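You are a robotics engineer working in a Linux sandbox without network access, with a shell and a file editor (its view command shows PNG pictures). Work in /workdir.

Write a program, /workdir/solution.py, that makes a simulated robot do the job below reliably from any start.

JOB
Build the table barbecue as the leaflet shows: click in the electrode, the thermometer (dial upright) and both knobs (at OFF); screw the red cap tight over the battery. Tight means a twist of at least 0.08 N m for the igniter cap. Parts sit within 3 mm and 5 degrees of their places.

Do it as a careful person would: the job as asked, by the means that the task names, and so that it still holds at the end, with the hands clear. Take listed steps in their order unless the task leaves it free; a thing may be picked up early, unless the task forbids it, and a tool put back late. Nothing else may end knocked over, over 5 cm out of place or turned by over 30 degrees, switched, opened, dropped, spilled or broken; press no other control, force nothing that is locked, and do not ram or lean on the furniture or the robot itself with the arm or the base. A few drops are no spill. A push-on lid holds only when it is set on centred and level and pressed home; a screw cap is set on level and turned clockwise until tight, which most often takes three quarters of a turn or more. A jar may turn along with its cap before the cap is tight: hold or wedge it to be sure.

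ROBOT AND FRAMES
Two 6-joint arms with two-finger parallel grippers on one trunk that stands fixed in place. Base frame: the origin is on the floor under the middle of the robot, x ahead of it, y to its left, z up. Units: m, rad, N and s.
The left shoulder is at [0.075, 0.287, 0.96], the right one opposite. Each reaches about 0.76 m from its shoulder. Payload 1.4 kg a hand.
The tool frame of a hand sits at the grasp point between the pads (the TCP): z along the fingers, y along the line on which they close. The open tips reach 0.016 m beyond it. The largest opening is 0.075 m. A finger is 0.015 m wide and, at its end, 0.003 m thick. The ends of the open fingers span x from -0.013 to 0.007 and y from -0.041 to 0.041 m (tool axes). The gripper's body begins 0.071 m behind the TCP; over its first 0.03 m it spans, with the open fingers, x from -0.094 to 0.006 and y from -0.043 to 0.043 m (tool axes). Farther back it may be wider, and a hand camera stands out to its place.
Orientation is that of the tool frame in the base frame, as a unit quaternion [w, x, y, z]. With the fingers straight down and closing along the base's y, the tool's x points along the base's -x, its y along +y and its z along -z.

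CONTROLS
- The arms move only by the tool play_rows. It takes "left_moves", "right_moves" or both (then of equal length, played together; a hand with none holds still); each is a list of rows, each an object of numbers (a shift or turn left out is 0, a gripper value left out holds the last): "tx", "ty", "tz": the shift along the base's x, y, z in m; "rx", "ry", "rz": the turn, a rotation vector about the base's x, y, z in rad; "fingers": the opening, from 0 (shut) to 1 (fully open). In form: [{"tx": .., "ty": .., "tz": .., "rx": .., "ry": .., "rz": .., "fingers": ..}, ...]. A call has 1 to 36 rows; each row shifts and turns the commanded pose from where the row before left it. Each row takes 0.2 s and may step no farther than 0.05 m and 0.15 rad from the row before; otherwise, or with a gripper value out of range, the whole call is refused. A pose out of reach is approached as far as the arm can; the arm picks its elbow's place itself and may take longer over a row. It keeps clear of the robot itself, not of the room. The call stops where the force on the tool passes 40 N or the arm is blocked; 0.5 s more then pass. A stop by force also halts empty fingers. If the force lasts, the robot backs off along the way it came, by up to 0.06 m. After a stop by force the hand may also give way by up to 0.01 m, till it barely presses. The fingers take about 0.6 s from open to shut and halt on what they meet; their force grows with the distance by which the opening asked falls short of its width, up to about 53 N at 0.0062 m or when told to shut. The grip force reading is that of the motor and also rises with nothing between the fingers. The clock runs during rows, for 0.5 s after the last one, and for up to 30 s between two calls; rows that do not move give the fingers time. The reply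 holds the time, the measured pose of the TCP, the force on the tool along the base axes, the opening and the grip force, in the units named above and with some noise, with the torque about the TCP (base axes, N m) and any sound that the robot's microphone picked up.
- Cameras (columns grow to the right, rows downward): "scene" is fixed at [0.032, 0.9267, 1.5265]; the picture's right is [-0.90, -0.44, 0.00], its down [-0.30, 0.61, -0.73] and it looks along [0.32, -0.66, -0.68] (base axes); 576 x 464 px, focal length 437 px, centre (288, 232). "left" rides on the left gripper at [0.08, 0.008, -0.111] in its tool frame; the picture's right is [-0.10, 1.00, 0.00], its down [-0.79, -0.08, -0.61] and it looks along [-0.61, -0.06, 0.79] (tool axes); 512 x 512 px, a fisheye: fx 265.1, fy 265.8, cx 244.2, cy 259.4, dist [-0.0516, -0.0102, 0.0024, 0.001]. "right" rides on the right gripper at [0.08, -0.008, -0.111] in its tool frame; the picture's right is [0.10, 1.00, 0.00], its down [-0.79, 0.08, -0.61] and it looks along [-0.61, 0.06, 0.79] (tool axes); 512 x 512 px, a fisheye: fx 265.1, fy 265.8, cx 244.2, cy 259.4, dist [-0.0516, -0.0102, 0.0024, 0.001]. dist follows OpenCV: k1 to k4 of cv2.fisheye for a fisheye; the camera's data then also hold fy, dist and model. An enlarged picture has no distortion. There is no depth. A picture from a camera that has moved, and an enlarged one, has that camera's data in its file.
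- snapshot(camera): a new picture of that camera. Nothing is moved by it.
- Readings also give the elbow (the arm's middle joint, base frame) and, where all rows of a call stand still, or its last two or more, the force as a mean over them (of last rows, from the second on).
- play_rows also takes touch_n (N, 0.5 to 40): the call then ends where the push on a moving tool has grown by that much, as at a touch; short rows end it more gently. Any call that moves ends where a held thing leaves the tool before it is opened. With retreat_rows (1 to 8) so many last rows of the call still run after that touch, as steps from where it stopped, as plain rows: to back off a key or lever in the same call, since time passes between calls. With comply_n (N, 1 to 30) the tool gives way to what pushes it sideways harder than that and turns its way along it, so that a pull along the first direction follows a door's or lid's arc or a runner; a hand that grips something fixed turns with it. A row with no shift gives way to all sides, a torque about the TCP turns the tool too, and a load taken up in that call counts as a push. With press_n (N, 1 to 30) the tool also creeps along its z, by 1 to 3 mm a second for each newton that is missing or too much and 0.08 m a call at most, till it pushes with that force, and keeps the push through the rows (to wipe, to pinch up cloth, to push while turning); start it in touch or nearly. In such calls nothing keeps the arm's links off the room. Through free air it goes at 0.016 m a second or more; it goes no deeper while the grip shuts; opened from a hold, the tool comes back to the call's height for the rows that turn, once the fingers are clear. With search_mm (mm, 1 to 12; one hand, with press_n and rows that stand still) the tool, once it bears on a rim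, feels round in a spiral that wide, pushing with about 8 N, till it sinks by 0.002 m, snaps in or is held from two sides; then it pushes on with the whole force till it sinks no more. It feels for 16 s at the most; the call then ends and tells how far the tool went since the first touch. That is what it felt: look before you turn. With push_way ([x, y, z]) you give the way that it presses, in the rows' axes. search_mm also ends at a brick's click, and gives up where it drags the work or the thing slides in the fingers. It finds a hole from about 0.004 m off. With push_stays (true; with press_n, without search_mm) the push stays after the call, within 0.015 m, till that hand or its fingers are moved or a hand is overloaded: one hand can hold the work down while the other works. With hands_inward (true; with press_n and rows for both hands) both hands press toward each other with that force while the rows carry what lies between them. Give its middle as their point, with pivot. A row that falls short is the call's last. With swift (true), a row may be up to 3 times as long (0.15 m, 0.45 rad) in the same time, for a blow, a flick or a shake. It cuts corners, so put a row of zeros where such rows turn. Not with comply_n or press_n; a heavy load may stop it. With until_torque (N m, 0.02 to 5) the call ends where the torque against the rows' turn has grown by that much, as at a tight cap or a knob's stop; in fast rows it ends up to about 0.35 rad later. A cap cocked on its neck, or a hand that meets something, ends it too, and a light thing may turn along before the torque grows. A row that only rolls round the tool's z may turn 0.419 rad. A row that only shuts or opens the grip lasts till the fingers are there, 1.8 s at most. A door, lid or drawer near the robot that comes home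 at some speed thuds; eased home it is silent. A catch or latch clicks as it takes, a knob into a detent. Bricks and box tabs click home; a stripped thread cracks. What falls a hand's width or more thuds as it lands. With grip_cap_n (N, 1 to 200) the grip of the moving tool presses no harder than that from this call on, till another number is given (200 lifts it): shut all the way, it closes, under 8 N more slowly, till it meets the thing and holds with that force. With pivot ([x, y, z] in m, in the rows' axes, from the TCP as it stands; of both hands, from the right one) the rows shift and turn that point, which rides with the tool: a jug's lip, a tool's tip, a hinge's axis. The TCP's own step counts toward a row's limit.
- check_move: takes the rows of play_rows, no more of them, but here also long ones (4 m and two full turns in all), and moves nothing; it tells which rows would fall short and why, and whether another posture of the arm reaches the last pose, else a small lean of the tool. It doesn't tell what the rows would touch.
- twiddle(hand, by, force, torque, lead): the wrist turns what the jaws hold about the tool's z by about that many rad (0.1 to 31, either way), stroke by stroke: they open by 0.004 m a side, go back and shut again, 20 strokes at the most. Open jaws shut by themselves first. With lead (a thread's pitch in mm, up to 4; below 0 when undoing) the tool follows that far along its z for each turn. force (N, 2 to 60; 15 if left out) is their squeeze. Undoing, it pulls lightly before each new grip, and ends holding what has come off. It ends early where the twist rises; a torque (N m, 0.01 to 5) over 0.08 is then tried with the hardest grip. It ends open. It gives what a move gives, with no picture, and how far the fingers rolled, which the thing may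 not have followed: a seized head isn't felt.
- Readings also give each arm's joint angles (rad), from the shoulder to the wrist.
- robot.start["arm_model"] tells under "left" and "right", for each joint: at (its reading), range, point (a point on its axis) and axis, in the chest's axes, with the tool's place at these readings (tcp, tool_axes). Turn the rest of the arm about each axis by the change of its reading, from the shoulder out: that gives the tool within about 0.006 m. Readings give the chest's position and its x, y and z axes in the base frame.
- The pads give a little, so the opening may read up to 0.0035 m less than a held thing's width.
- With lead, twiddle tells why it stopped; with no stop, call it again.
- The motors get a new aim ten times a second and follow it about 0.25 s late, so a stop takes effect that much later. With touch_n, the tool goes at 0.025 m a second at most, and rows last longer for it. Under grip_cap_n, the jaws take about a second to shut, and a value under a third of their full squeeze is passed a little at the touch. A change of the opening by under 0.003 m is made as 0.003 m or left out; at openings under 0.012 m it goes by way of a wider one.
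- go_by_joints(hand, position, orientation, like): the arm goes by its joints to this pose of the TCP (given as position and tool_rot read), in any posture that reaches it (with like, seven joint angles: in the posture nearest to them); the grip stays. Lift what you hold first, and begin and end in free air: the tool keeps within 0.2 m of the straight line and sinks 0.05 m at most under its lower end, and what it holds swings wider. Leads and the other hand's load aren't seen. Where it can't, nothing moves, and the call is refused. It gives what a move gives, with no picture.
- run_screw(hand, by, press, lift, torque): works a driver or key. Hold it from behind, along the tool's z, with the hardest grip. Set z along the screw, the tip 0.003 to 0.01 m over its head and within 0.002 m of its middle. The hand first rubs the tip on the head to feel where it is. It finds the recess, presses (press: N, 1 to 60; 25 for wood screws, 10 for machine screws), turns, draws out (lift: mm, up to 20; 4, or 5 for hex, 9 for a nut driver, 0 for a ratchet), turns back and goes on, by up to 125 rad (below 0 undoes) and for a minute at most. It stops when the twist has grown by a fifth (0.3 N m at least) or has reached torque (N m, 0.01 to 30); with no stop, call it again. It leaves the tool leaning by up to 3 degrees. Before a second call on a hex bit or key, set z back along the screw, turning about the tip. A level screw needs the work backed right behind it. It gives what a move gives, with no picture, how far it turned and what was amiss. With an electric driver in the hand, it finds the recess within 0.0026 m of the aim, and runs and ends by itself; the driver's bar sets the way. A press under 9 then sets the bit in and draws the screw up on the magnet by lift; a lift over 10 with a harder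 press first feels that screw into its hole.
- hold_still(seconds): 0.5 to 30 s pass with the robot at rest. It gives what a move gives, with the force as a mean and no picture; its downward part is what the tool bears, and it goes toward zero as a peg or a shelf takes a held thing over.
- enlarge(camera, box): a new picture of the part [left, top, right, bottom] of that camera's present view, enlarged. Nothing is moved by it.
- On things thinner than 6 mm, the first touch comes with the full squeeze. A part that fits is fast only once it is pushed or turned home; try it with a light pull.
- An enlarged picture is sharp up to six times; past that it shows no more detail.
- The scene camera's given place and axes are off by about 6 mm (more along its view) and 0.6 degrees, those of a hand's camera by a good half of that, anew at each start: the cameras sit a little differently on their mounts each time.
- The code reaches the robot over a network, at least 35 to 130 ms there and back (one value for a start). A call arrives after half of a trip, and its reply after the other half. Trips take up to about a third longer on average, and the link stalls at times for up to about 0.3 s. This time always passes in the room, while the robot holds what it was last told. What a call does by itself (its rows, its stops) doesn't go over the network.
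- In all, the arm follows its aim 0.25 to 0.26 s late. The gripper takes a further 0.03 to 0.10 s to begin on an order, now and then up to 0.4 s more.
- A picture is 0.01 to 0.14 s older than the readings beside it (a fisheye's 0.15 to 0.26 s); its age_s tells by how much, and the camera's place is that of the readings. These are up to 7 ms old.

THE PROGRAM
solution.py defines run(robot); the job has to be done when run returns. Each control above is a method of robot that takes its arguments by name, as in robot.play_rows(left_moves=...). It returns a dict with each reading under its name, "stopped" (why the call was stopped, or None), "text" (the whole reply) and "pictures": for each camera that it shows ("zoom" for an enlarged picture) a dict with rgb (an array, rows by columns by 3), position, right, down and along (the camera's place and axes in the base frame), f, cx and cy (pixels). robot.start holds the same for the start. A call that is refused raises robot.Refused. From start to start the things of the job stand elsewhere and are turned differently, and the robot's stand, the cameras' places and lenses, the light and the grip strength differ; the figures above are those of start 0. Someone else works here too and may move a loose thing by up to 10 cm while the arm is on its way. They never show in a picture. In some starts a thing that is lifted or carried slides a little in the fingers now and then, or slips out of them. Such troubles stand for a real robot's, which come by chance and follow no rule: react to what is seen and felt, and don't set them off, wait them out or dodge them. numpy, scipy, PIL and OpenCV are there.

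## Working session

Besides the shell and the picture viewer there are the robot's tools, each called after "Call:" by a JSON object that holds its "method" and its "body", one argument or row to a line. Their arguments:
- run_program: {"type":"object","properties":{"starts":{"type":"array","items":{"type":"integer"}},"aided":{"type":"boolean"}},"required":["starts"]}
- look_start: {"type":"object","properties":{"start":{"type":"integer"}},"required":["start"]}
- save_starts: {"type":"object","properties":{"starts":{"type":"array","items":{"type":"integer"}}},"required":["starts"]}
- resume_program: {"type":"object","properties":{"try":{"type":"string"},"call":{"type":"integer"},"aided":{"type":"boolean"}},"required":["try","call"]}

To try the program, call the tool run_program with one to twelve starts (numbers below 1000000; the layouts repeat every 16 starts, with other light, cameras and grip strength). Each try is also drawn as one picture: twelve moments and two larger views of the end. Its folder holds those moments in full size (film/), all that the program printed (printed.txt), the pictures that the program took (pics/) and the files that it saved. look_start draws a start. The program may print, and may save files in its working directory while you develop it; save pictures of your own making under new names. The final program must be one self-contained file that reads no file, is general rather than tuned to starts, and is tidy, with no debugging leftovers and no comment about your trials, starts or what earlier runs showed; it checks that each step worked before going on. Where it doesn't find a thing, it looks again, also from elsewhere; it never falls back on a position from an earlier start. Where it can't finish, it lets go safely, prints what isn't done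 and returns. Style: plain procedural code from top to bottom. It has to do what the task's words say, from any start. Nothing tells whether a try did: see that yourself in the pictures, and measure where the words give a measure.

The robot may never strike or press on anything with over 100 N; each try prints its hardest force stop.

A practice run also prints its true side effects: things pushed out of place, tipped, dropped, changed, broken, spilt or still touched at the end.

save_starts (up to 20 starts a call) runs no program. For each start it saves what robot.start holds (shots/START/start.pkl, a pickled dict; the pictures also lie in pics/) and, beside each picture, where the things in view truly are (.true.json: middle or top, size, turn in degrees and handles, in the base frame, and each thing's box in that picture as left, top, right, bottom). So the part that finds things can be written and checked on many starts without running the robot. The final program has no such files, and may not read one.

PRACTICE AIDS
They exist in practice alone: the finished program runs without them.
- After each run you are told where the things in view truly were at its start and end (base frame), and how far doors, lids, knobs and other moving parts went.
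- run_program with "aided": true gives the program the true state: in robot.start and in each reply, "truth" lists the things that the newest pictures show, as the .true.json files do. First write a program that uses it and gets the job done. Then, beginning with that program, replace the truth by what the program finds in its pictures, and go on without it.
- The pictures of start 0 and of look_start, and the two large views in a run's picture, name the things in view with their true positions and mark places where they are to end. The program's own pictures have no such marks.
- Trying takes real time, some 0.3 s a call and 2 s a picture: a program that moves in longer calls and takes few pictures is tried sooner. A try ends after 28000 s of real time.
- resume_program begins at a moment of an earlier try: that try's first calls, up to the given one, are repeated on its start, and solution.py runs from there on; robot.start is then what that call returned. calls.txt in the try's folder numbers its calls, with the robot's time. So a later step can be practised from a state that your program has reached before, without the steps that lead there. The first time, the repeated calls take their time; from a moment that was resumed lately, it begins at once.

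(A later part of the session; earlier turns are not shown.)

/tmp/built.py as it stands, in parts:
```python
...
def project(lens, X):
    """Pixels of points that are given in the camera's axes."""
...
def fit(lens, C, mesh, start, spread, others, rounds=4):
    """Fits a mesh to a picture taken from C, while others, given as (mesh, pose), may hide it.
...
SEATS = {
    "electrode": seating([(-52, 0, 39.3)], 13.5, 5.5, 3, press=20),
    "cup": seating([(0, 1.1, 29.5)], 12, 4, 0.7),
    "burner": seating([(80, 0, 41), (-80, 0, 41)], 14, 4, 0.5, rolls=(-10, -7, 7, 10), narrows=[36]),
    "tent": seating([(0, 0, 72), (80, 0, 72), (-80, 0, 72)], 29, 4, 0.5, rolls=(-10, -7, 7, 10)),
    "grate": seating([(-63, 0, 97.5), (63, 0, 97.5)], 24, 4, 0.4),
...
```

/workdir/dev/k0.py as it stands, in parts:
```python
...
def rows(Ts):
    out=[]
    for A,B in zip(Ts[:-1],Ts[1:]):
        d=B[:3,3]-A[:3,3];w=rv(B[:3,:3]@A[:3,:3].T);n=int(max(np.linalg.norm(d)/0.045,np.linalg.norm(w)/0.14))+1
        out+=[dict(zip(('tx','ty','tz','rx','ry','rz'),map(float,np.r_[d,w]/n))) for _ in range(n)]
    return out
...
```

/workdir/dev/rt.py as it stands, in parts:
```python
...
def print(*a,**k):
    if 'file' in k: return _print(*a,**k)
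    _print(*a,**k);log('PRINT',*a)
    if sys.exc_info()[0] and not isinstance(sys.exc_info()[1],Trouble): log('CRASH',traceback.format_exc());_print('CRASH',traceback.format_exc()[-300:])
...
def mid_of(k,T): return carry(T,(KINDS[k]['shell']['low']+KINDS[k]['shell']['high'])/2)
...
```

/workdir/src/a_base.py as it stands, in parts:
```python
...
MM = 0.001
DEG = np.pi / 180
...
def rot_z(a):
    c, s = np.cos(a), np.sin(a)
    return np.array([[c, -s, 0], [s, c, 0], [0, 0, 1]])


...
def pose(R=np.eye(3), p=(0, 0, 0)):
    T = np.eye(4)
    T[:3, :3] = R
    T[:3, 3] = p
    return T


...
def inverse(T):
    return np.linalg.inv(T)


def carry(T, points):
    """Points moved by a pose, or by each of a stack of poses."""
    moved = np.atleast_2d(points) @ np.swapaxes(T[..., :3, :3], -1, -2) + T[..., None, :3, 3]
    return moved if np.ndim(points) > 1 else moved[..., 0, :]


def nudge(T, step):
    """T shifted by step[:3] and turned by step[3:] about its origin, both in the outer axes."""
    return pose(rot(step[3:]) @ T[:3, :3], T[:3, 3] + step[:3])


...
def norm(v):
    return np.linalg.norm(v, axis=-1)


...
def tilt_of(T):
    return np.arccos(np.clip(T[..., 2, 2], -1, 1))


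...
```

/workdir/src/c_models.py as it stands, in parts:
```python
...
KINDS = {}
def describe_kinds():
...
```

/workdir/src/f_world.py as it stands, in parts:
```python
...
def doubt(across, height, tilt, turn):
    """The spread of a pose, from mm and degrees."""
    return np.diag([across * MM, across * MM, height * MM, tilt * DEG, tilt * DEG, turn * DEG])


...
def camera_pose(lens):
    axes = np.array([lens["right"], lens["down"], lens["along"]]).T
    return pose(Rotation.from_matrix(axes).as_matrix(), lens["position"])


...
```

View /workdir/runs/067_start1000/film.png

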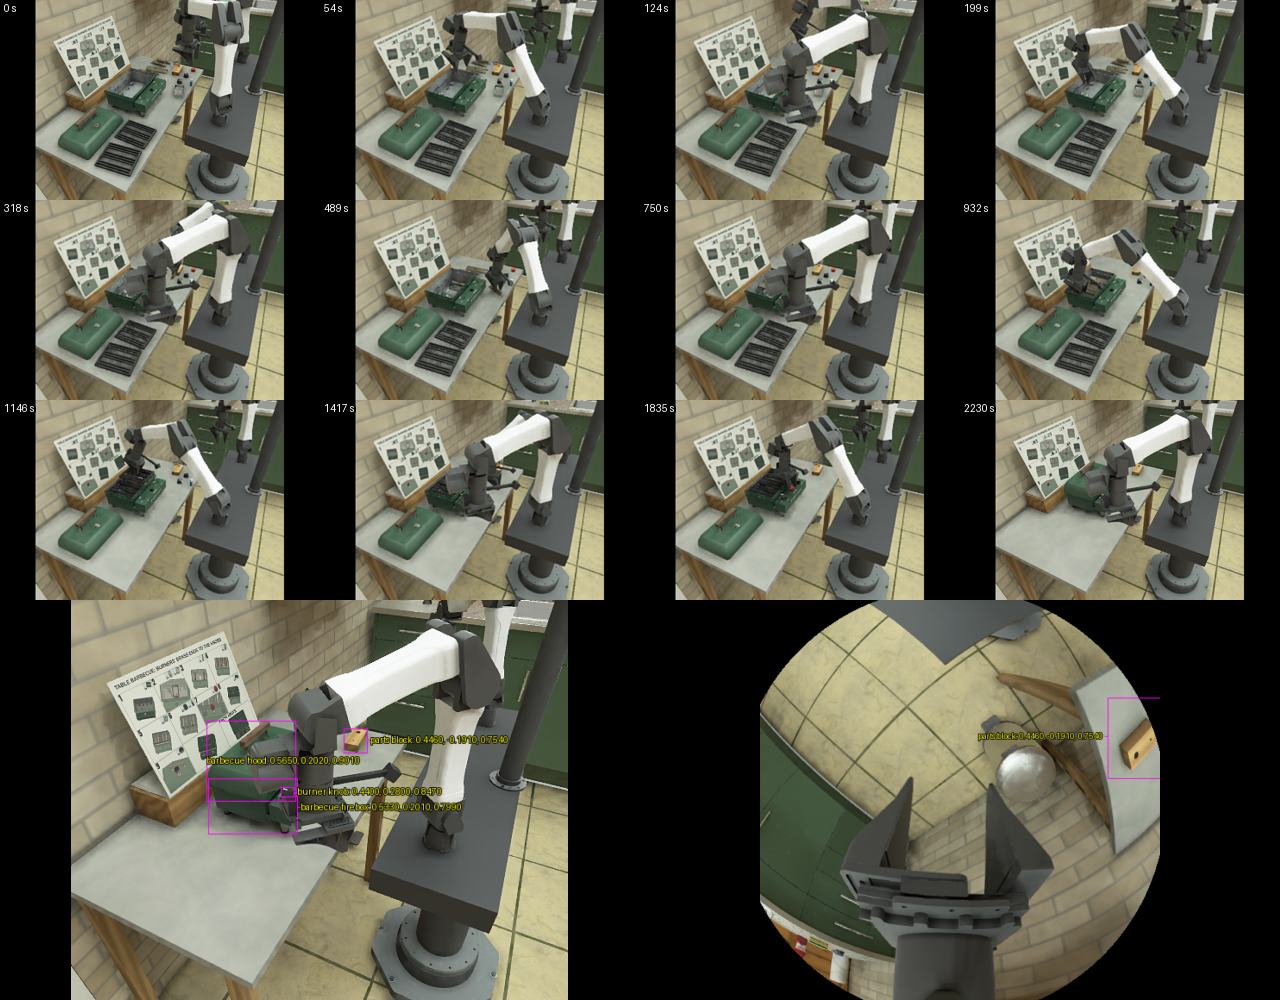

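```bash
cd /workdir; ls runs/067_start1000/pics | grep png | sed 's/[0-9]*_//' | sort | uniq -c; cat runs/067_start1000/pics/998_zoom.json; echo; sed -n 1,200p src/m_job.py
```

```text
    234 left.png
     30 right.png
      2 scene.png
    136 zoom.png
{"position": [0.2688, -0.2679, 0.9018], "right": [-0.278, 0.9602, 0.0263], "down": [0.7397, 0.1965, 0.6437], "along": [0.6128, 0.1984, -0.7649], "f": 1461.6, "cx": 250.8, "cy": 338.8, "age_s": 0.175}
# ---------------------------------------------------------------- the job

ATTEMPTS = 7
LAID = ("cup", "burner", "tent", "grate", "hood")
STARTED = ("cap", "thermometer")
IN_SEAT = doubt(0.7, 0.4, 0.5, 0.6)


def seat_miss(name, seat):
    """How far a part is from its seat, as a share of the 3 mm and 5 degrees that are allowed."""
    facts, T = kind_of(name), inverse(where(host_of(name))) @ where(name)
    middle = (facts["shell"]["low"] + facts["shell"]["high"]) / 2 * UP
    turned_by = min(norm(step_to(S, T)[3:]) for S in alike(facts, seat))
    return max(norm(carry(T, middle) - carry(seat, middle)) / (3 * MM),
               (tilt_of(T) if facts["turns"] == ROUND else turned_by) / (5 * DEG))


def check_layer(kind_name, hand, newest=None):
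    """Looks at the seated parts of a kind; one that does not sit right has to be done again. Tells whether all showed.

    Too little of the battery stands out of its well to measure it finely."""
    lens, shown = picture(hand), True
    take_bearings(lens)
    for name in things(kind_name):
        if NODES[name]["seat"] is None:
            continue
        if name != newest and share_in_view(name, lens) < 0.4:
            shown = False
            continue
        seen = observe(name, lens, tries=10)
        if (name == newest or not seen) and look_closely(name, hand):
            seen = True
        if not seen and observe(name, lens, 2, 12, 0.33 if kind_name == "grate" else 0.42) is False:
            lose(name, True)
        elif seat_miss(name, NODES[name]["seat"]) > (3 if name == "battery" else 1):
            NODES[name]["seat"] = None
    return shown


def check_seated(name, hand):
    """Looks at a part that was let go at its seat, and at its fellows."""
    kind_name = NODES[name]["kind"]
    if not check_layer(kind_name, hand, name) and all(kind != kind_name for kind, _ in open_seats()):
        travel(hand, view_of(hand, middle_of("firebox")))
        check_layer(kind_name, hand)
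    if name not in things() or NODES[name]["seat"] is None:
        raise Trouble("it does not sit right")


def make_fast(name, seat, release):
    """Turns and presses home the held part, which stands in its seat, and lets go; tells whether it is done.

    A knob that has clicked is not turned any more, as its valve would go along. The cap and the thermometer are left
    standing where one grip is not enough or something goes wrong."""
    hand, host = holder_of(name), host_of(name)
    try:
        turnable = name == "thermometer" or NODES[name]["kind"] == "knob" and "snap" not in RIG["heard"]
        done = not turnable or set_upright(name, seat)
        if done and rule_of(name)["press"]:
            press_home(name, seat)
        if name == "cap":
            screw_tight(name, release)
    except Trouble:
        if name in STARTED and name in things():
            let_go(name, hand, host, 7 * MM)
        raise
    let_go(name, hand, host, 7 * MM)
    if done and name == "thermometer" and find_marks(name, hand):
        done = abs(turn_wanted(name, seat)) < 4 * DEG
    if done:
        rest = min(alike(kind_of(name), seat), key=lambda T: norm(step_to(T, seat if name in STARTED else release)[3:]))
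        set_node(name, host, rest, IN_SEAT, wander=3 * SEATED, seat=seat)
        RIG["daring"] = 0.0
    if rule_of(name)["press"] or name == "cap":
        look_at(name, hand)
    else:
        check_seated(name, hand)
    return done


def started(name, seat):
    """Whether a part that is not to be pulled out again stands in its seat already."""
    if name not in STARTED or NODES[name]["parent"] != host_of(name):
        return False
    error = seat_error(name, seat)
    return norm(error[:2]) < 4 * MM and error[2] < 17 * MM and tilt_of(where(name)) < 12 * DEG


def pick_up(name, seat):
    """Takes a loose part, or pushes it aside or rights it first; returns the plan if it holds the part now."""
    plan = plan_move(name, seat)
    direct = plan["cramped"] if plan["cost"] < NEVER else NEVER
    fetch = plan_fetch(name) if name in FALLEN or direct >= NEVER else dict(cost=NEVER)
    best = min(direct, fetch["cost"] + 4)
    if best > 3.5 + 8 * (name in FALLEN) and NODES[name]["parent"] == "table" and middle_of(name)[2] < table_height() + 0.03:
        push = plan_push(name)
        if push["cost"] < min(best - 2 * kind_of(name)["pushes"], NEVER) - 1.5:
            return push_aside(name, push)
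    if best >= NEVER:
        point = middle_of(name)
        if not dare() or name in FALLEN or not scan_from(HANDS[int(point[1] < -0.03)], point, CHANCE.uniform(-0.6, 0.6)):
            lose(name)
        raise Trouble("there is no way to hold it")
    if best < direct:
        if take(name, fetch):
            set_down(name, *plan_rest(name))
        return None
    if not plan["seated"] and plan["host"] == "table":
        scan_from(plan["hand"], (where("table") @ plan["pose"])[:3, 3], 0.0)
        if LOST or name not in things():
            return None
    RIG["grip"] = plan
    if not take(name, plan):
        return None
    if plan["seated"] and NODES[name]["kind"] in MARKS:
        find_marks(name, plan["hand"])
        return plan_move(name, seat)
    return plan


def fit_part(name, seat):
    """Brings one part to its seat, by way of a push or a new grip where that is needed, unless it has to be sought."""
    for _ in range(9):
        if LOST or name not in things():
            return
        if started(name, seat):
            RIG["grip"] = plan = plan_turn(name, seat)
            if plan["cost"] >= NEVER:
                raise Trouble("there is no way to turn it")
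            if grasp(name, plan) and make_fast(name, seat, seat):
                return
            continue
        plan = plan_move(name, seat) if holder_of(name) else pick_up(name, seat)
        if not plan:
            continue
        if plan["cost"] >= NEVER:
            set_down(name, *plan_rest(name))
        elif plan["seated"]:
            feed_in(name, plan["pose"])
            if make_fast(name, seat, plan["pose"]):
                return
        else:
            set_down(name, plan["host"], plan["pose"])
    raise Trouble("no grip brings it to its seat")


def choose_part(kind_name, seat):
    """The part for a seat: one that is under way already, or else the handiest."""
    def loose():
        return [name for name in things(kind_name) if NODES[name]["seat"] is None]

    if LOST or not loose() or not things("firebox"):
        search(["firebox"] + names_of(kind_name) * (not loose()))
    if not loose() or not things("firebox"):
        raise Trouble("it is not to be found")
    names = [name for name in loose() if NODES[name]["parent"] != "table" or name in FALLEN] or loose()
    return names[0] if len(names) == 1 else min(names, key=lambda name: plan_move(name, seat)["cost"])


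def recover(kind_name, attempt):
    """After a mishap the grip that was tried is shunned, and the robot backs off and takes its bearings anew."""
    plan = RIG.pop("grip", None)
    if plan:
        facts = KINDS[kind_name]
        near = np.array([norm(step_to(T, facts["tools"][plan["way"]]) * (9, 9, 9, 1, 1, 1)) < 0.15 for T in facts["tools"]])
        facts["shunned"][HANDS.index(plan["hand"]), near] += 1.0
    hand = busy_hand()
    back_off(hand)
    if not LOST and things("firebox") and load_of(hand) != "hood":
        scan_from(hand, middle_of("firebox"), 0.3 * attempt * (-1) ** attempt)
        laid = [NODES[name]["kind"] for kind in LAID for name in things(kind) if NODES[name]["seat"] is not None]
        if laid and laid[-1] != "hood":
            check_layer(laid[-1], hand)
    if load_of(hand) and (attempt % 2 or NODES[load_of(hand)]["astray"]):
        set_down(load_of(hand), *plan_rest(load_of(hand)))


def open_seats():
    """The seats that are still empty, in the leaflet's order; of those for one kind, the far ones come first."""
    ahead = where("firebox")[0, :3] if "firebox" in NODES else np.zeros(3)
    return [(kind_name, seat) for kind_name, rule in SEATS.items()
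            for seat in sorted(rule["seats"], key=lambda seat: -round(ahead[0]) * seat[0, 3])
            if not any(np.array_equal(NODES[name]["seat"], seat) for name in things(kind_name))]


def assemble():
    """Fills seat after seat; a mishap is followed by a new attempt, till one kind of part has had too many."""
    mishaps = dict.fromkeys(SEATS, 0)
    for _ in range(80):
        if not open_seats():
            return
        kind_name, seat = open_seats()[0]
        try:
            fit_part(choose_part(kind_name, seat), seat)
            RIG.pop("grip", None)
        except Exception as trouble:
            print(f"{kind_name}: {trouble}")
            try:
                recover(kind_name, mishaps[kind_name])
            except Exception as further:
```

Call:
{"method": "run_program", "body": {
  "starts": [1006,1007,1008,1009,1010,1011]
}}

```text
start 1006: the program ran to its end; ended at 1784 s after 1278 calls; force stops 0; side effects: none; picture: runs/068_start1006/film.png
truly, at the start (base frame, m): barbecue firebox middle [0.479, 0.258, 0.799], turned -178.0 degrees; foil grease cup middle [0.343, 0.068, 0.751], turned -82.0 degrees; burner tube middle [0.531, -0.15, 0.751], turned -84.0 degrees; burner tube middle [0.554, -0.199, 0.751], turned 91.0 degrees; flame tent middle [0.519, 0.084, 0.751], turned -94.0 degrees; flame tent middle [0.564, 0.001, 0.751], turned -100.0 degrees; flame tent middle [0.565, -0.078, 0.751], turned -89.0 degrees; half grate middle [0.35, 0.635, 0.747], turned -96.0 degrees; half grate middle [0.354, 0.468, 0.747], turned -87.0 degrees; igniter battery middle [0.328, -0.196, 0.765], turned -67.0 degrees; barbecue hood middle [0.548, 0.562, 0.793], turned -88.0 degrees; spark electrode middle [0.455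, 0.023, 0.746], turned -8.0 degrees; burner knob middle [0.289, -0.021, 0.752], turned 12.0 degrees; burner knob middle [0.331, -0.111, 0.752], turned -150.0 degrees; igniter cap middle [0.282, -0.179, 0.752], turned 103.0 degrees; hood thermometer middle [0.411, -0.129, 0.764], turned -84.0 degrees
truly, at the end (base frame, m): barbecue firebox middle [0.411, 0.266, 0.799], turned -175.0 degrees; barbecue hood middle [0.414, 0.236, 0.901], turned -175.0 degrees; burner knob middle [0.483, 0.364, 0.847], turned -175.0 degrees; burner knob middle [0.323, 0.351, 0.847], turned -175.0 degrees; igniter cap middle [0.403, 0.358, 0.847], turned -161.0 degrees; hood thermometer middle [0.411, 0.274, 0.912], turned -175.0 degrees; parts block middle [0.414, -0.158, 0.754], turned -84.0 degrees
The barbecue is built.

start 1007: the program ran to its end; ended at 1588 s after 1090 calls; force stops 0; side effects: none; picture: runs/068_start1007/film.png
truly, at the start (base frame, m): barbecue firebox middle [0.478, 0.209, 0.799], turned -90.0 degrees; foil grease cup middle [0.296, 0.124, 0.751], turned -1.0 degrees; burner tube middle [0.565, -0.236, 0.751], turned -70.0 degrees; burner tube middle [0.387, -0.04, 0.751], turned 3.0 degrees; flame tent middle [0.559, 0.013, 0.751], turned -94.0 degrees; flame tent middle [0.54, -0.063, 0.751], turned -90.0 degrees; flame tent middle [0.546, -0.139, 0.751], turned -88.0 degrees; half grate middle [0.344, 0.595, 0.747], turned -89.0 degrees; half grate middle [0.356, 0.425, 0.747], turned -90.0 degrees; igniter battery middle [0.439, -0.051, 0.765], turned 85.0 degrees; barbecue hood middle [0.551, 0.53, 0.793], turned -91.0 degrees; spark electrode middle [0.3, -0.053, 0.746], turned 179.0 degrees; burner knob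 middle [0.305, -0.002, 0.752], turned -15.0 degrees; burner knob middle [0.28, -0.125, 0.752], turned -17.0 degrees; igniter cap middle [0.293, -0.224, 0.752], turned -86.0 degrees; hood thermometer middle [0.348, -0.157, 0.758], turned 6.0 degrees
truly, at the end (base frame, m): barbecue firebox middle [0.478, 0.208, 0.799], turned -90.0 degrees; barbecue hood middle [0.51, 0.21, 0.901], turned -90.0 degrees; burner knob middle [0.387, 0.128, 0.847], turned -89.0 degrees; burner knob middle [0.386, 0.288, 0.847], turned -90.0 degrees; igniter cap middle [0.386, 0.208, 0.847], turned -179.0 degrees; hood thermometer middle [0.472, 0.209, 0.912], turned -89.0 degrees; parts block middle [0.4, -0.182, 0.754], turned -90.0 degrees
The barbecue is built.

start 1008: the program ran to its end; ended at 2230 s after 1443 calls; force stops 0; side effects: none; picture: runs/068_start1008/film.png
truly, at the start (base frame, m): barbecue firebox middle [0.48, 0.206, 0.799], turned -94.0 degrees; foil grease cup middle [0.301, 0.087, 0.751], turned 5.0 degrees; burner tube middle [0.53, -0.197, 0.751], turned -92.0 degrees; burner tube middle [0.567, -0.254, 0.751], turned 107.0 degrees; flame tent middle [0.5, 0.009, 0.751], turned -85.0 degrees; flame tent middle [0.536, -0.068, 0.751], turned -87.0 degrees; flame tent middle [0.54, -0.139, 0.751], turned -90.0 degrees; half grate middle [0.363, 0.603, 0.747], turned -91.0 degrees; half grate middle [0.363, 0.453, 0.747], turned -90.0 degrees; igniter battery middle [0.724, -0.151, 0.765], turned -59.0 degrees; barbecue hood middle [0.61, 0.551, 0.793], turned -173.0 degrees; spark electrode middle [0.283, -0.042, 0.746], turned 0.0 degrees; burner knob middle [0.296, -0.149, 0.752], turned 119.0 degrees; burner knob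 middle [0.34, -0.254, 0.752], turned -6.0 degrees; igniter cap middle [0.275, -0.263, 0.752], turned 27.0 degrees; hood thermometer middle [0.361, -0.165, 0.76], turned -97.0 degrees
truly, at the end (base frame, m): barbecue firebox middle [0.48, 0.206, 0.799], turned -94.0 degrees; barbecue hood middle [0.512, 0.204, 0.901], turned -94.0 degrees; burner knob middle [0.394, 0.291, 0.847], turned -95.0 degrees; burner knob middle [0.384, 0.132, 0.847], turned -93.0 degrees; igniter cap middle [0.389, 0.212, 0.847], turned -69.0 degrees; hood thermometer middle [0.474, 0.206, 0.912], turned -92.0 degrees; parts block middle [0.408, -0.202, 0.754], turned -98.0 degrees; wall cupboard light button middle [0.533, -0.35, 1.186], slid to -0.0 (shut 0.0, open 0.002)
truly, parts that move: wall cupboard light button slides from 0 (shut) to 2 (open) mm: -0 at the start, -0 to -0 on the way, -0 at the end
tent: it slipped out
The barbecue is built.

start 1009: the program ran to its end; ended at 2309 s after 1505 calls; force stops 0; side effects: none; picture: runs/068_start1009/film.png
truly, at the start (base frame, m): barbecue firebox middle [0.518, 0.252, 0.799], turned -90.0 degrees; foil grease cup middle [0.35, 0.306, 0.751], turned -2.0 degrees; burner tube middle [0.662, -0.166, 0.751], turned -89.0 degrees; burner tube middle [0.608, -0.219, 0.751], turned -92.0 degrees; flame tent middle [0.605, 0.061, 0.751], turned -91.0 degrees; flame tent middle [0.59, -0.013, 0.751], turned -90.0 degrees; flame tent middle [0.681, -0.086, 0.751], turned -98.0 degrees; half grate middle [0.389, 0.636, 0.747], turned 86.0 degrees; half grate middle [0.403, 0.476, 0.747], turned -93.0 degrees; igniter battery middle [0.361, 0.118, 0.765], turned 11.0 degrees; barbecue hood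 middle [0.67, 0.606, 0.793], turned -165.0 degrees; spark electrode middle [0.49, 0.082, 0.746], turned 27.0 degrees; burner knob middle [0.4, 0.067, 0.752], turned -44.0 degrees; burner knob middle [0.334, 0.051, 0.752], turned 163.0 degrees; igniter cap middle [0.38, -0.214, 0.752], turned 76.0 degrees; hood thermometer middle [0.439, 0.018, 0.758], turned -106.0 degrees
truly, at the end (base frame, m): barbecue firebox middle [0.518, 0.252, 0.799], turned -90.0 degrees; barbecue hood middle [0.549, 0.252, 0.901], turned -90.0 degrees; burner knob middle [0.426, 0.173, 0.847], turned -90.0 degrees; burner knob middle [0.427, 0.333, 0.847], turned -90.0 degrees; igniter cap middle [0.427, 0.253, 0.847], turned -11.0 degrees; hood thermometer middle [0.511, 0.252, 0.912], turned -89.0 degrees; parts block middle [0.4, -0.1, 0.754], turned -110.0 degrees
burner: it slipped out
tent: it slipped out
The barbecue is built.

start 1010: the program ran to its end; ended at 2369 s after 1584 calls; force stops 0; side effects: none; picture: runs/068_start1010/film.png
truly, at the start (base frame, m): barbecue firebox middle [0.506, 0.25, 0.799], turned -89.0 degrees; foil grease cup middle [0.368, 0.037, 0.751], turned -109.0 degrees; burner tube middle [0.564, -0.103, 0.751], turned -78.0 degrees; burner tube middle [0.664, -0.204, 0.751], turned 100.0 degrees; flame tent middle [0.588, 0.062, 0.751], turned -97.0 degrees; flame tent middle [0.562, -0.021, 0.751], turned -90.0 degrees; flame tent middle [0.749, -0.113, 0.751], turned -100.0 degrees; half grate middle [0.401, 0.635, 0.747], turned -86.0 degrees; half grate middle [0.405, 0.482, 0.747], turned -90.0 degrees; igniter battery middle [0.309, -0.209, 0.765], turned -51.0 degrees; barbecue hood middle [0.595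, 0.563, 0.793], turned -90.0 degrees; spark electrode middle [0.472, 0.079, 0.746], turned 39.0 degrees; burner knob middle [0.36, -0.089, 0.752], turned 151.0 degrees; burner knob middle [0.367, -0.208, 0.752], turned -19.0 degrees; igniter cap middle [0.326, -0.154, 0.752], turned -179.0 degrees; hood thermometer middle [0.433, -0.032, 0.758], turned -31.0 degrees
truly, at the end (base frame, m): barbecue firebox middle [0.506, 0.25, 0.799], turned -89.0 degrees; barbecue hood middle [0.538, 0.251, 0.901], turned -89.0 degrees; burner knob middle [0.413, 0.328, 0.847], turned -89.0 degrees; burner knob middle [0.416, 0.168, 0.847], turned -89.0 degrees; igniter cap middle [0.415, 0.248, 0.847], turned 47.0 degrees; hood thermometer middle [0.5, 0.25, 0.912], turned -88.0 degrees; parts block middle [0.453, -0.148, 0.754], turned -91.0 degrees
burner: it slipped out
burner: it is not where it was
The barbecue is built.

start 1011: the program ran to its end; ended at 2139 s after 1457 calls; force stops 0; side effects: none; picture: runs/068_start1011/film.png
truly, at the start (base frame, m): barbecue firebox middle [0.529, 0.202, 0.799], turned -89.0 degrees; foil grease cup middle [0.343, 0.078, 0.751], turned 11.0 degrees; burner tube middle [0.441, -0.034, 0.751], turned -2.0 degrees; burner tube middle [0.67, -0.231, 0.751], turned 73.0 degrees; flame tent middle [0.606, 0.017, 0.751], turned -88.0 degrees; flame tent middle [0.607, -0.058, 0.751], turned -85.0 degrees; flame tent middle [0.616, -0.144, 0.751], turned -82.0 degrees; half grate middle [0.431, 0.599, 0.747], turned -174.0 degrees; half grate middle [0.387, 0.426, 0.747], turned -90.0 degrees; igniter battery middle [0.375, -0.003, 0.765], turned -64.0 degrees; barbecue hood middle [0.665, 0.551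, 0.793], turned -178.0 degrees; spark electrode middle [0.498, 0.028, 0.746], turned -156.0 degrees; burner knob middle [0.363, -0.128, 0.752], turned -72.0 degrees; burner knob middle [0.376, -0.227, 0.752], turned 101.0 degrees; igniter cap middle [0.546, -0.21, 0.752], turned 86.0 degrees; hood thermometer middle [0.428, -0.147, 0.763], turned 93.0 degrees
truly, at the end (base frame, m): barbecue firebox middle [0.529, 0.203, 0.799], turned -89.0 degrees; barbecue hood middle [0.561, 0.202, 0.901], turned -89.0 degrees; burner knob middle [0.436, 0.281, 0.847], turned -90.0 degrees; burner knob middle [0.439, 0.121, 0.847], turned -89.0 degrees; igniter cap middle [0.437, 0.201, 0.847], turned -2.0 degrees; hood thermometer middle [0.523, 0.202, 0.912], turned -88.0 degrees; parts block middle [0.465, -0.18, 0.754], turned -80.0 degrees
grate: it slipped out
The barbecue is built.
```

```bash
cd /workdir; cat runs/067_start1000/pics/$(ls runs/067_start1000/pics | grep left.json | sed -n 50p); echo; grep -n "^SEATS" -A32 src/*.py | cut -c1-170 | head -60
```

```text
{"position": [0.479, 0.2669, 0.9775], "right": [0.8662, -0.4996, 0.0069], "down": [-0.4067, -0.6971, 0.5906], "along": [-0.2902, -0.5144, -0.807], "f": 265.1, "cx": 244.2, "cy": 259.4, "fy": 265.8, "dist": [-0.0516, -0.0102, 0.0024, 0.001], "model": "fisheye", "age_s": 0.23}
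src/j_plan.py:17:SEATS = {
src/j_plan.py-18-    "electrode": seating([(-52, 0, 39.3)], 13.5, 5.5, 3, press=20),
src/j_plan.py-19-    "cup": seating([(0, 1.1, 29.5)], 12, 4, 0.7),
src/j_plan.py-20-    "burner": seating([(80, 0, 41), (-80, 0, 41)], 14, 4, 0.5, rolls=(-10, -7, 7, 10), narrows=[36]),
src/j_plan.py-21-    "tent": seating([(0, 0, 72), (80, 0, 72), (-80, 0, 72)], 29, 4, 0.5, rolls=(-10, -7, 7, 10)),
src/j_plan.py-22-    "grate": seating([(-63, 0, 97.5), (63, 0, 97.5)], 24, 4, 0.4),
src/j_plan.py-23-    "knob": seating([(-80, -122, 95.5), (80, -122, 95.5)], 18.5, 7, 0.8, press=20),
src/j_plan.py-24-    "battery": seating([(0, -122, 60)], 38.5, 22, 3, drop=5),
src/j_plan.py-25-    "cap": seating([(0, -122, 95)], 21, 8, 3),
src/j_plan.py-26-    "hood": seating([(0, 0, 108)], 15, 4, 0.5),
src/j_plan.py-27-    "thermometer": seating([(0, -38, 45)], 28, 20, 1, press=20),
src/j_plan.py-28-}
src/j_plan.py-29-
src/j_plan.py-30-
src/j_plan.py-31-def rule_of(name):
src/j_plan.py-32-    return SEATS[NODES[name]["kind"]]
src/j_plan.py-33-
src/j_plan.py-34-
src/j_plan.py-35-def host_of(name):
src/j_plan.py-36-    return "hood" if name == "thermometer" else "firebox"
src/j_plan.py-37-
src/j_plan.py-38-
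src/j_plan.py-39-def alike(facts, T):
src/j_plan.py-40-    """The poses in which a thing has the same shape as in T; a round thing on its side keeps its y axis level."""
src/j_plan.py-41-    if facts["turns"] == ROUND and abs(T[2, 2]) < 0.9:
src/j_plan.py-42-        level = np.arctan2(T[2, 1], T[2, 0])
src/j_plan.py-43-        return np.array([T @ spin(level), T @ spin(level + np.pi)])
src/j_plan.py-44-    return np.array([T @ spin(2 * np.pi * k / facts["turns"]) for k in range(facts["turns"])])
src/j_plan.py-45-
src/j_plan.py-46-
src/j_plan.py-47-def standing(name):
src/j_plan.py-48-    """A thing's pose, raised if it is believed to reach into the table."""
src/j_plan.py-49-    return raised(where(name), max(table_height() - carry(where(name), kind_of(name)["shell"]["dots"])[:, 2].min(), 0))
```

```bash
cd /workdir; cat src/h_sight.py | head -230; grep -n "def picture" -A28 src/*.py | cut -d- -f3- | head -60
```

```text
# ---------------------------------------------------------------- looking at things that are known

KNOCKED = doubt(7, 0, 0, 2)
GAZE = np.array([-0.17, 0, 0.985])
PLATE_MESH = solid([block(30, 0, 125, 430, 780, 840, "hand")])
LINK_MESH = solid([block(0, 0, 36, 36, -30, 290, "hand")])


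def picture(hand, around=None):
    """A new picture of a hand's camera, enlarged about these points if any are given."""
    camera = hand + " camera"
    pixels = project(ARMS[hand]["lens"], carry(inverse(where(camera)), around if around is not None else np.zeros((1, 3))))
    middle, half = (pixels.max(0) + pixels.min(0)) / 2, max(np.ptp(pixels, axis=0).max() / 2 + 10, 45)
    if around is None or half > 150:
        lens = RIG["robot"].snapshot(camera=hand)["pictures"][hand]
    else:
        box = np.r_[np.clip(middle - half, 0, 472), np.clip(middle + half, 40, 512)]
        lens = RIG["robot"].enlarge(camera=hand, box=[int(v) for v in box])["pictures"]["zoom"] | {"box": box}
    return dict(lens, hand=hand, q=ARMS[hand]["q"], gap=ARMS[hand]["gap"])


def in_the_way(*apart):
    """The meshes that may hide something, with their poses."""
    meshes = [(kind_of(name)["mesh"], where(name)) for name in things() if name not in apart] + [(PLATE_MESH, np.eye(4))]
    for hand in HANDS:
        q = true_joints(hand)
        joints, swing = arm_chain(hand, q)[0], rot_z(SIDE[hand] * q[0])
        meshes += [(hand_at(ARMS[hand]["gap"])["mesh"], where(hand)), (LINK_MESH, pose(swing @ rot_y(q[1]), joints[1])),
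                   (LINK_MESH, pose(swing @ rot_y(q[1] + q[2]), joints[2]) @ shift(-0.06, 0, 0))]
    return meshes


def camera_on(name, lens):
    """The frame from which a thing is seen in a picture. For a long thing in the camera's own hand that is a little off
    the camera: the distance at which it seems to be is wrong by the same amount as long as the grip lasts."""
    return lens["hand"] + (" grip camera" if holder_of(name) == lens["hand"] and is_long(name) else " camera")


def outlook(name, lens):
    """Where a picture was taken from and what may hide a thing in it; for a picture that was kept, as it was then."""
    return lens.get("outlook") or (where(camera_on(name, lens)), in_the_way(name))


def mesh_error(name, camera):
    """A mesh that is a little too large or too small is seen at a wrong distance."""
    share = 0.005 if camera.endswith("grip camera") else 0.012
    return np.c_[doubt(0.15, 0.15, 0.15, 0.15), np.r_[share * (middle_of(name) - where(camera)[:3, 3]), 0, 0, 0]]


def set_grip_camera(name, hand):
    offset = carry(inverse(where(hand + " camera")), middle_of(name))
    set_node(hand + " grip camera", hand + " camera", np.eye(4), np.r_[0.011 * offset, 0, 0, 0][:, None])


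def sight(name, lens, T, spread, tries, enough=0.58):
    """Fits a thing to a picture, from this pose and then from others about it, without changing the belief."""
    (C, others), facts = outlook(name, lens), kind_of(name)

    def better(result):
        return result if result["score"] > best["score"] + 0.005 and result["count"] > 0.6 * first["count"] else best

    best = first = fit(lens, C, facts["mesh"], T, spread, others)
    if tries == 1 or first["count"] < 40:
        return best
    for step in np.random.default_rng(0).standard_normal((tries - 1, 6)) @ spread.T:
        if best["score"] < enough:
            best = better(fit(lens, C, facts["mesh"], nudge(T, step), spread * 0.7, others))
    for _ in range(3):
        before = best
        for echo in () if holder_of(name) else facts["echoes"]:
            best = better(fit(lens, C, facts["mesh"], best["T"] @ echo, spread * 0.3, others, 2))
        if best is before:
            break
    return best


def wanderings(name, boldness, score):
    """The ways in which a thing may have moved unnoticed, each with the gain in score and the number of edge points
    that it takes to show it. A held thing swings between the pads, or slides up or down, more readily than it moves
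    in any other way; the firebox stays where it is unless it is knocked."""
    wander = NODES[name]["wander"] * boldness
    if holder_of(name):
        slide = np.r_[4 * MM * where(holder_of(name))[2, :3] * (1, 0.2, 1), 0, 0, 0]
        count, gain = 100 * is_long(name), 0.2 if NODES[name]["kind"] == "grate" else 0.13
        return [(1.5 * wander[:, 4:5], 0.05, 50), (np.c_[slide, 0.25 * wander], 0.07, max(count, 50)), (wander, gain, count)]
    knocked = [(KNOCKED, 0.1, 150)] if name == "firebox" and score < 0.58 else []
    return [(wander, 0.06 if NODES[name]["seat"] is None else 0.1, 0)] + knocked


def sunk(name, T):
    """Whether a seated thing at this pose would reach down into what it sits on."""
    node = NODES[name]
    return node["seat"] is not None and carry(inverse(where(node["parent"]) @ node["seat"]) @ T,
                                              kind_of(name)["mesh"]["points"])[:, 2].min() < -1.8 * MM


def observe(name, lens, boldness=1.0, tries=5, least=0.45):
    """Corrects the belief by a thing in a picture; None if too little of it is in view, else whether it was there.

    Only a clearly better fit shows that the thing has wandered; then what was known of its pose is given up."""
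    camera, turn = camera_on(name, lens), both(where(NODES[name]["parent"])[:3, :3])
    known, error = spread_against(name, camera), mesh_error(name, camera)
    cov = known @ known.T + error @ error.T
    result = first = sight(name, lens, where(name), root_of(cov), 1)
    if first["count"] < 40:
        return None
    wandered, best = None, first["score"]
    for wander, gain, count in wanderings(name, boldness, best) if best < 0.66 or tries > 9 else ():
        wide = sight(name, lens, where(name), root_of(cov + turn @ wander @ wander.T @ turn.T), tries, 0.58 if tries < 10 else 1)
        step, shown = step_to(where(name), wide["T"]), min(wide["count"] / first["count"], 1)
        far = step @ wide["info"] @ np.linalg.solve(np.eye(6) + cov @ wide["info"], step) > 20
        merit = wide["score"] * (shown ** 0.4 if holder_of(name) else 1) - (gain if far else 0.01)
        if merit > best and shown > 0.6:
            if not far or wide["count"] > count and (wide["score"] > first["score"] + 0.2 or not sunk(name, wide["T"])):
                result, wandered, best = wide, wander if far else None, merit
    if result["score"] < least * (0.8 if name == "hood" or holder_of(name) and NODES[name]["kind"] == "grate" else 1):
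        return False
    if wandered is not None:
        loosen(name, wandered)
    take_fit(name, camera, result, error)
    return True


def share_in_view(name, lens, meshes=None):
    """How much of a thing is in the picture and not behind these meshes, or else behind anything."""
    back, dots = inverse(where(lens["hand"] + " camera")), kind_of(name)["shell"]["dots"]
    X = carry(back @ where(name), dots[::1 + len(dots) // 60])
    depth = first_hits(unit(X), [(mesh, back @ T) for mesh, T in meshes or in_the_way(name)])[0]
    return np.mean(in_picture(lens, project(lens, X)) & (X[:, 2] > 0) & (depth > norm(X) - 5 * MM))


def take_bearings(lens):
    """Corrects the belief by the firebox; where that is not seen in its place, the arm's calibration is doubted.

    Tells whether it was there, or None if too little of it shows."""
    hand, camera = lens["hand"], lens["hand"] + " camera"
    share = share_in_view("firebox", lens) if things("firebox") else 0
    if share < 0.15:
        return None
    if calibrated(hand):
        seen = observe("firebox", lens)
        if seen or share < 0.35:
            return seen or None
    kept, places = BELIEF["cov"].copy(), ARMS[hand]["places"][ZEROS]
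    BELIEF["cov"][places, places] += (0.3 * ZERO_ERROR) ** 2
    loosen(camera, doubt(1, 1, 0.2, 0.2))
    if observe("firebox", lens, tries=16, least=0.5):
        return True
    BELIEF["cov"] = kept
    return False if share > 0.35 else None


def calibrated(hand):
    return bool(norm(spread_against("table", hand + " camera")[3:5]).max() < DEG)


def corners_of(name):
    body = kind_of(name)["shell"]
    return carry(where(name), np.stack(np.meshgrid(*zip(body["low"], body["high"])), -1).reshape(-1, 3))


def find_own_fingers(hand, lens):
    camera = hand + " camera"
    result = fit(lens, where(camera), solid(finger_pieces(ARMS[hand]["gap"])), where(hand),
                 spread_against(hand, camera), [(solid(WRIST_PIECES[:2]), where(hand))], 5)
    if result["score"] > 0.45:
        take_fit(hand, camera, result, doubt(0.3, 0.3, 0.3, 0.3))
    return result["score"]


def view_of(hand, point, turn=0.0, distances=(0.3, 0.26, 0.22, 0.34)):
    """A free pose of the tool from which its camera sees this point, as nearly from above as may be."""
    bodies = obstacles() + [(SLAB, raised(where("table"), 0.11))]
    heading = np.arctan2(*(point - arm_base(hand))[1::-1]) + turn
    for pitch, distance in itertools.product(np.arange(0, 1, 0.1), distances):
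        R = pointing(heading, pitch)
        T = pose(R, point - R @ (ARMS[hand]["mount"][:3, 3] + distance * GAZE))
        q = joints_for(hand, T)
        if arm_room(hand, q) > 0.12 and clearance(arm_dots(hand, [q]), bodies, 0.04)[0] > 0.03:
            return T
    raise Trouble("no view of it")


src/d_fit.py:102:def picture_tones(lens):
    if "tones" not in lens:
        lens["tones"] = tones(cv2.GaussianBlur(lens["rgb"].astype(np.float32), (0, 0), 0.7))
    return lens["tones"]


def slope_field(lens, blur, mask=1):
    """The products of the slopes of tone to the right and downward, averaged about each pixel."""
    down, right = np.array(np.gradient(picture_tones(lens), axis=(0, 1))) * mask
    return cv2.GaussianBlur(np.dstack([(right * right).sum(2), (right * down).sum(2), (down * down).sum(2)]), (0, 0), blur)


def nearby_edges(lens, points, reach, most):
    """Offsets (px) and strengths (0 to 1) of the picture's best edges across each point."""
    offsets = np.arange(-reach - 1.5, reach + 2)
    across = points["across"][:, None]
    line = points["pixel"][:, None] + offsets[None, :, None] * across
    profile = sum(sample(picture_tones(lens), line + k * across[..., ::-1] * (1, -1)) for k in (-2, 0, 2)) / 3
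    slope = np.diff(profile, axis=1)
    size = norm(points["step"])
    signed = np.maximum((slope * unit(points["step"])[:, None]).sum(2), 0)
    answer = np.where(size[:, None] > 0.3, signed, norm(slope))
    left, mid, right = answer[:, :-2], answer[:, 1:-1], answer[:, 2:]
    peak = (mid > left) & (mid >= right) & in_picture(lens, line[:, 1:-2], 2)
    place = np.arange(-reach, reach + 1) + 0.5 * (right - left) / np.maximum(2 * mid - left - right, 1e-6)
    faint = (0.016 + 0.045 * np.minimum(size, 1))[:, None]
    strength = peak * mid ** 2 / (mid ** 2 + faint ** 2) * (0.6 + 0.4 * mid / (mid.max(1, keepdims=True) + 1e-9))
    best = np.argsort(-strength, 1)[:, :most]
    return np.take_along_axis(place, best, 1), np.take_along_axis(strength, best, 1)

src/h_sight.py:9:def picture(hand, around=None):
    """A new picture of a hand's camera, enlarged about these points if any are given."""
    camera = hand + " camera"
    pixels = project(ARMS[hand]["lens"], carry(inverse(where(camera)), around if around is not None else np.zeros((1, 3))))
    middle, half = (pixels.max(0) + pixels.min(0)) / 2, max(np.ptp(pixels, axis=0).max() / 2 + 10, 45)
    if around is None or half > 150:
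        lens = RIG["robot"].snapshot(camera=hand)["pictures"][hand]
    else:
        box = np.r_[np.clip(middle - half, 0, 472), np.clip(middle + half, 40, 512)]
        lens = RIG["robot"].enlarge(camera=hand, box=[int(v) for v in box])["pictures"]["zoom"] | {"box": box}
    return dict(lens, hand=hand, q=ARMS[hand]["q"], gap=ARMS[hand]["gap"])


def in_the_way(*apart):
    """The meshes that may hide something, with their poses."""
    meshes = [(kind_of(name)["mesh"], where(name)) for name in things() if name not in apart] + [(PLATE_MESH, np.eye(4))]
    for hand in HANDS:
        q = true_joints(hand)
        joints, swing = arm_chain(hand, q)[0], rot_z(SIDE[hand] * q[0])
        meshes += [(hand_at(ARMS[hand]["gap"])["mesh"], where(hand)), (LINK_MESH, pose(swing @ rot_y(q[1]), joints[1])),
                   (LINK_MESH, pose(swing @ rot_y(q[1] + q[2]), joints[2]) @ shift(-0.06, 0, 0))]
    return meshes


def camera_on(name, lens):
    """The frame from which a thing is seen in a picture. For a long thing in the camera's own hand that is a little off
    the camera: the distance at which it seems to be is wrong by the same amount as long as the grip lasts."""
    return lens["hand"] + (" grip camera" if holder_of(name) == lens["hand"] and is_long(name) else " camera")
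```

```bash
cd /workdir; grep -n "^def " src/a_base.py src/d_fit.py src/f_world.py | cut -d: -f3 | tr '\n' ';' | cut -c1-3500; echo; grep -n "def make_lens" -A25 src/*.py | cut -d- -f3- | head -40; sed -n 1,60p dev/audit.py
```

```text
def rot_x(a);def rot_y(a);def rot_z(a);def rot(vector);def rotvec(R);def pose(R=np.eye(3), p=(0, 0, 0));def shift(x, y, z);def spin(a);def raised(T, height);def inverse(T);def carry(T, points);def nudge(T, step);def step_to(A, B);def skew(v);def norm(v);def unit(v);def yaw_of(T);def tilt_of(T);def pointing(yaw, pitch=0.0);def project(lens, X);def rays(lens, pixels);def in_picture(lens, pixels, border=4);def sample(image, pixels);def first_hits(directions, bodies);def edge_points(lens, mesh, T, others, spacing);def picture_tones(lens);def slope_field(lens, blur, mask=1);def nearby_edges(lens, points, reach, most);def pixel_motion(lens, points, C, origin);def coarse_search(J, place, strength, rarity);def fit(lens, C, mesh, start, spread, others, rounds=4);def new_places(sigmas);def doubt(across, height, tilt, turn);def set_node(name, parent, T, spread, **facts);def loosen(name, spread);def note_pose(hand, read);def note_readings(reply);def joint_errors(hand, q);def true_joints(hand);def lever(offset);def both(R);def trace(name);def where(name);def relative(name, base);def reparent(name, parent);def root_of(cov);def apply_change(change);def absorb(name, base, found, info, pull=np.zeros(6));def spread_against(name, base);def take_fit(name, base, result, floor=doubt(0.2, 0.2, 0.15, 0.15));def camera_pose(lens);def begin_belief(start);def things(*kinds);def kind_of(name);def is_long(name);def holder_of(name);def load_of(hand);def middle_of(name, T=None);def table_height();

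# last true pose of each part against its seat (aided runs): mm and degrees
import sys
exec(open('/workdir/dev/rt.py').read())
describe_kinds()
for d in sorted(sum([glob.glob(f'/workdir/runs/{a}*') for a in sys.argv[1:]],[])):
    last={};H={};box0=None
    for f in sorted(glob.glob(d+'/ov/[0-9]*.pkl')):
        tr=[t for t in pickle.load(open(f,'rb'))[0]['truth'] if 'yaw' in t]
        for t in tr:
            if truth_kind(t) in('firebox','hood'): H[truth_kind(t)]=truth_pose(t)
        if box0 is None and 'firebox' in H: box0=H['firebox']
        for t in tr:
            k=truth_kind(t);h='hood' if k=='thermometer' else 'firebox'
            if k in SEATS and h in H:
                T=inverse(H[h])@truth_pose(t);i=int(np.argmin([norm(mid_of(k,T)-mid_of(k,s)) for s in SEATS[k]['seats']]));s=SEATS[k]['seats'][i]
                e=(mid_of(k,T)-mid_of(k,s))/MM
                if norm(e)<60: last[k,i]=(e,t['tilt'],0 if KINDS[k]['turns']==ROUND and k!='thermometer' else min(abs(wrap(yaw_of(A)))/DEG for A in (alike(KINDS[k],T) if k not in('thermometer','knob') else [T])),int(f[-8:-4]))
    o=[]
    for k in SEATS:
        for i in range(len(SEATS[k]['seats'])):
            if (k,i) not in last: o.append(f'{k}:NONE');continue
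            e,tl,y,n=last[k,i];bad=norm(e)>2.6 or tl>3 or y>3.5
            o.append(f"{k[:3]} {norm(e):.1f}"+(f' !!{e} t{tl} y{y:.0f} @{n}' if bad else ''))
    print(d[-11:],'box moved %.0f;'%(norm(H['firebox'][:3,3]-box0[:3,3])/MM),' '.join(o))
```

```bash
cd /workdir; cat > dev/inner.py <<'EOF'
# inner parts of a built run, measured in the program's own pictures
import sys, json
exec(open('/workdir/dev/rt.py').read())
describe_kinds()
BOX={1000:[(.533,.201,-89)],1001:[(.429,.211,-93)],1002:[(.479,.215,-87)],1003:[(.445,.195,-98),(.451,.2,-95)],1004:[(.416,.261,-95)],1005:[(.49,.167,-90)],
1006:[(.411,.266,-175),(.479,.258,-178)],1007:[(.478,.208,-90)],1008:[(.48,.206,-94)],1009:[(.518,.252,-90)],1010:[(.506,.25,-89)],1011:[(.529,.203,-89)]}
BOX.update(eval(open('/workdir/dev/boxes.txt').read()) if os.path.exists('/workdir/dev/boxes.txt') else {})
LAY=['electrode','cup','burner','tent','grate','battery']
for d in sys.argv[1:]:
    s=int(d.split('start')[1]);rows={k:[] for k in LAY}
    for f in sorted(glob.glob(d+'/pics/*_left.json'),key=lambda f:int(os.path.basename(f).split('_')[0])):
        lens=json.load(open(f));n=int(os.path.basename(f).split('_')[0])
        for k in('position','right','down','along'): lens[k]=np.array(lens[k])
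        lens['rgb']=cv2.imread(f[:-4]+'png')[...,::-1].copy();C=camera_pose(lens);best=None
        for x,y,a in BOX[s]:
            T=pose(rot_z(a*DEG),(x,y,.74));X=carry(inverse(C)@T,np.array([[0,0,.08]]));px=project(lens,X)[0]
            if X[0,2]<.08 or norm(X)[0]>.45 or not(60<px[0]<450 and 60<px[1]<400): continue
            for t in range(4):
                r=fit(lens,C,KINDS['firebox']['mesh'],nudge(T,doubt(8,6,2,2)@np.random.default_rng(t).standard_normal(6)*(t>0)),doubt(12,10,3,3),[])
                if r['count']>100 and(best is None or r['score']>best['score']): best=r
                if best and best['score']>.5: break
        if not best or best['score']<.42: continue
        B=best['T']
        for k in LAY:
            for i,S in enumerate(SEATS[k]['seats']):
                oth=[(KINDS['firebox']['mesh'],B)]+[(KINDS[k]['mesh'],B@S2) for S2 in SEATS[k]['seats'] if S2 is not S]
                r=fit(lens,C,KINDS[k]['mesh'],B@S,doubt(2.5,2.5,3,3),oth)
                if r['count']>=30:
                    T=inverse(B)@r['T'];rows[k].append((n,i,r['score'],r['count'],(mid_of(k,T)-mid_of(k,S))/MM,tilt_of(T)/DEG,px,f[:-4]+'png',B,C,{q:v for q,v in lens.items() if q not in('rgb','tones')}))
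    pickle.dump(rows,open(f'/workdir/v/inner_{s}.pkl','wb'));print(s,{k:len(v) for k,v in rows.items()},flush=True)
EOF
(OMP_NUM_THREADS=1 timeout 550 python dev/inner.py runs/067_start* > v/in1.txt 2>&1 &) ; time OMP_NUM_THREADS=1 timeout 550 python dev/inner.py runs/068_start* 2>&1 | tail; sleep 5; cat v/in1.txt | tail
```

```text
1006 {'electrode': 109, 'cup': 113, 'burner': 223, 'tent': 351, 'grate': 235, 'battery': 83}
1007 {'electrode': 91, 'cup': 97, 'burner': 189, 'tent': 289, 'grate': 199, 'battery': 71}
1008 {'electrode': 98, 'cup': 99, 'burner': 198, 'tent': 303, 'grate': 202, 'battery': 69}
1009 {'electrode': 65, 'cup': 71, 'burner': 139, 'tent': 215, 'grate': 146, 'battery': 60}
1010 {'electrode': 118, 'cup': 123, 'burner': 243, 'tent': 371, 'grate': 254, 'battery': 85}
1011 {'electrode': 103, 'cup': 110, 'burner': 208, 'tent': 338, 'grate': 226, 'battery': 59}
1000 {'electrode': 112, 'cup': 119, 'burner': 234, 'tent': 360, 'grate': 244, 'battery': 78}
1001 {'electrode': 94, 'cup': 95, 'burner': 189, 'tent': 288, 'grate': 196, 'battery': 69}
1002 {'electrode': 76, 'cup': 81, 'burner': 160, 'tent': 249, 'grate': 166, 'battery': 58}
1003 {'electrode': 71, 'cup': 73, 'burner': 145, 'tent': 224, 'grate': 152, 'battery': 59}
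1004 {'electrode': 101, 'cup': 104, 'burner': 206, 'tent': 312, 'grate': 208, 'battery': 89}
real	8m53.398s
user	8m42.879s
sys	0m2.778s
```

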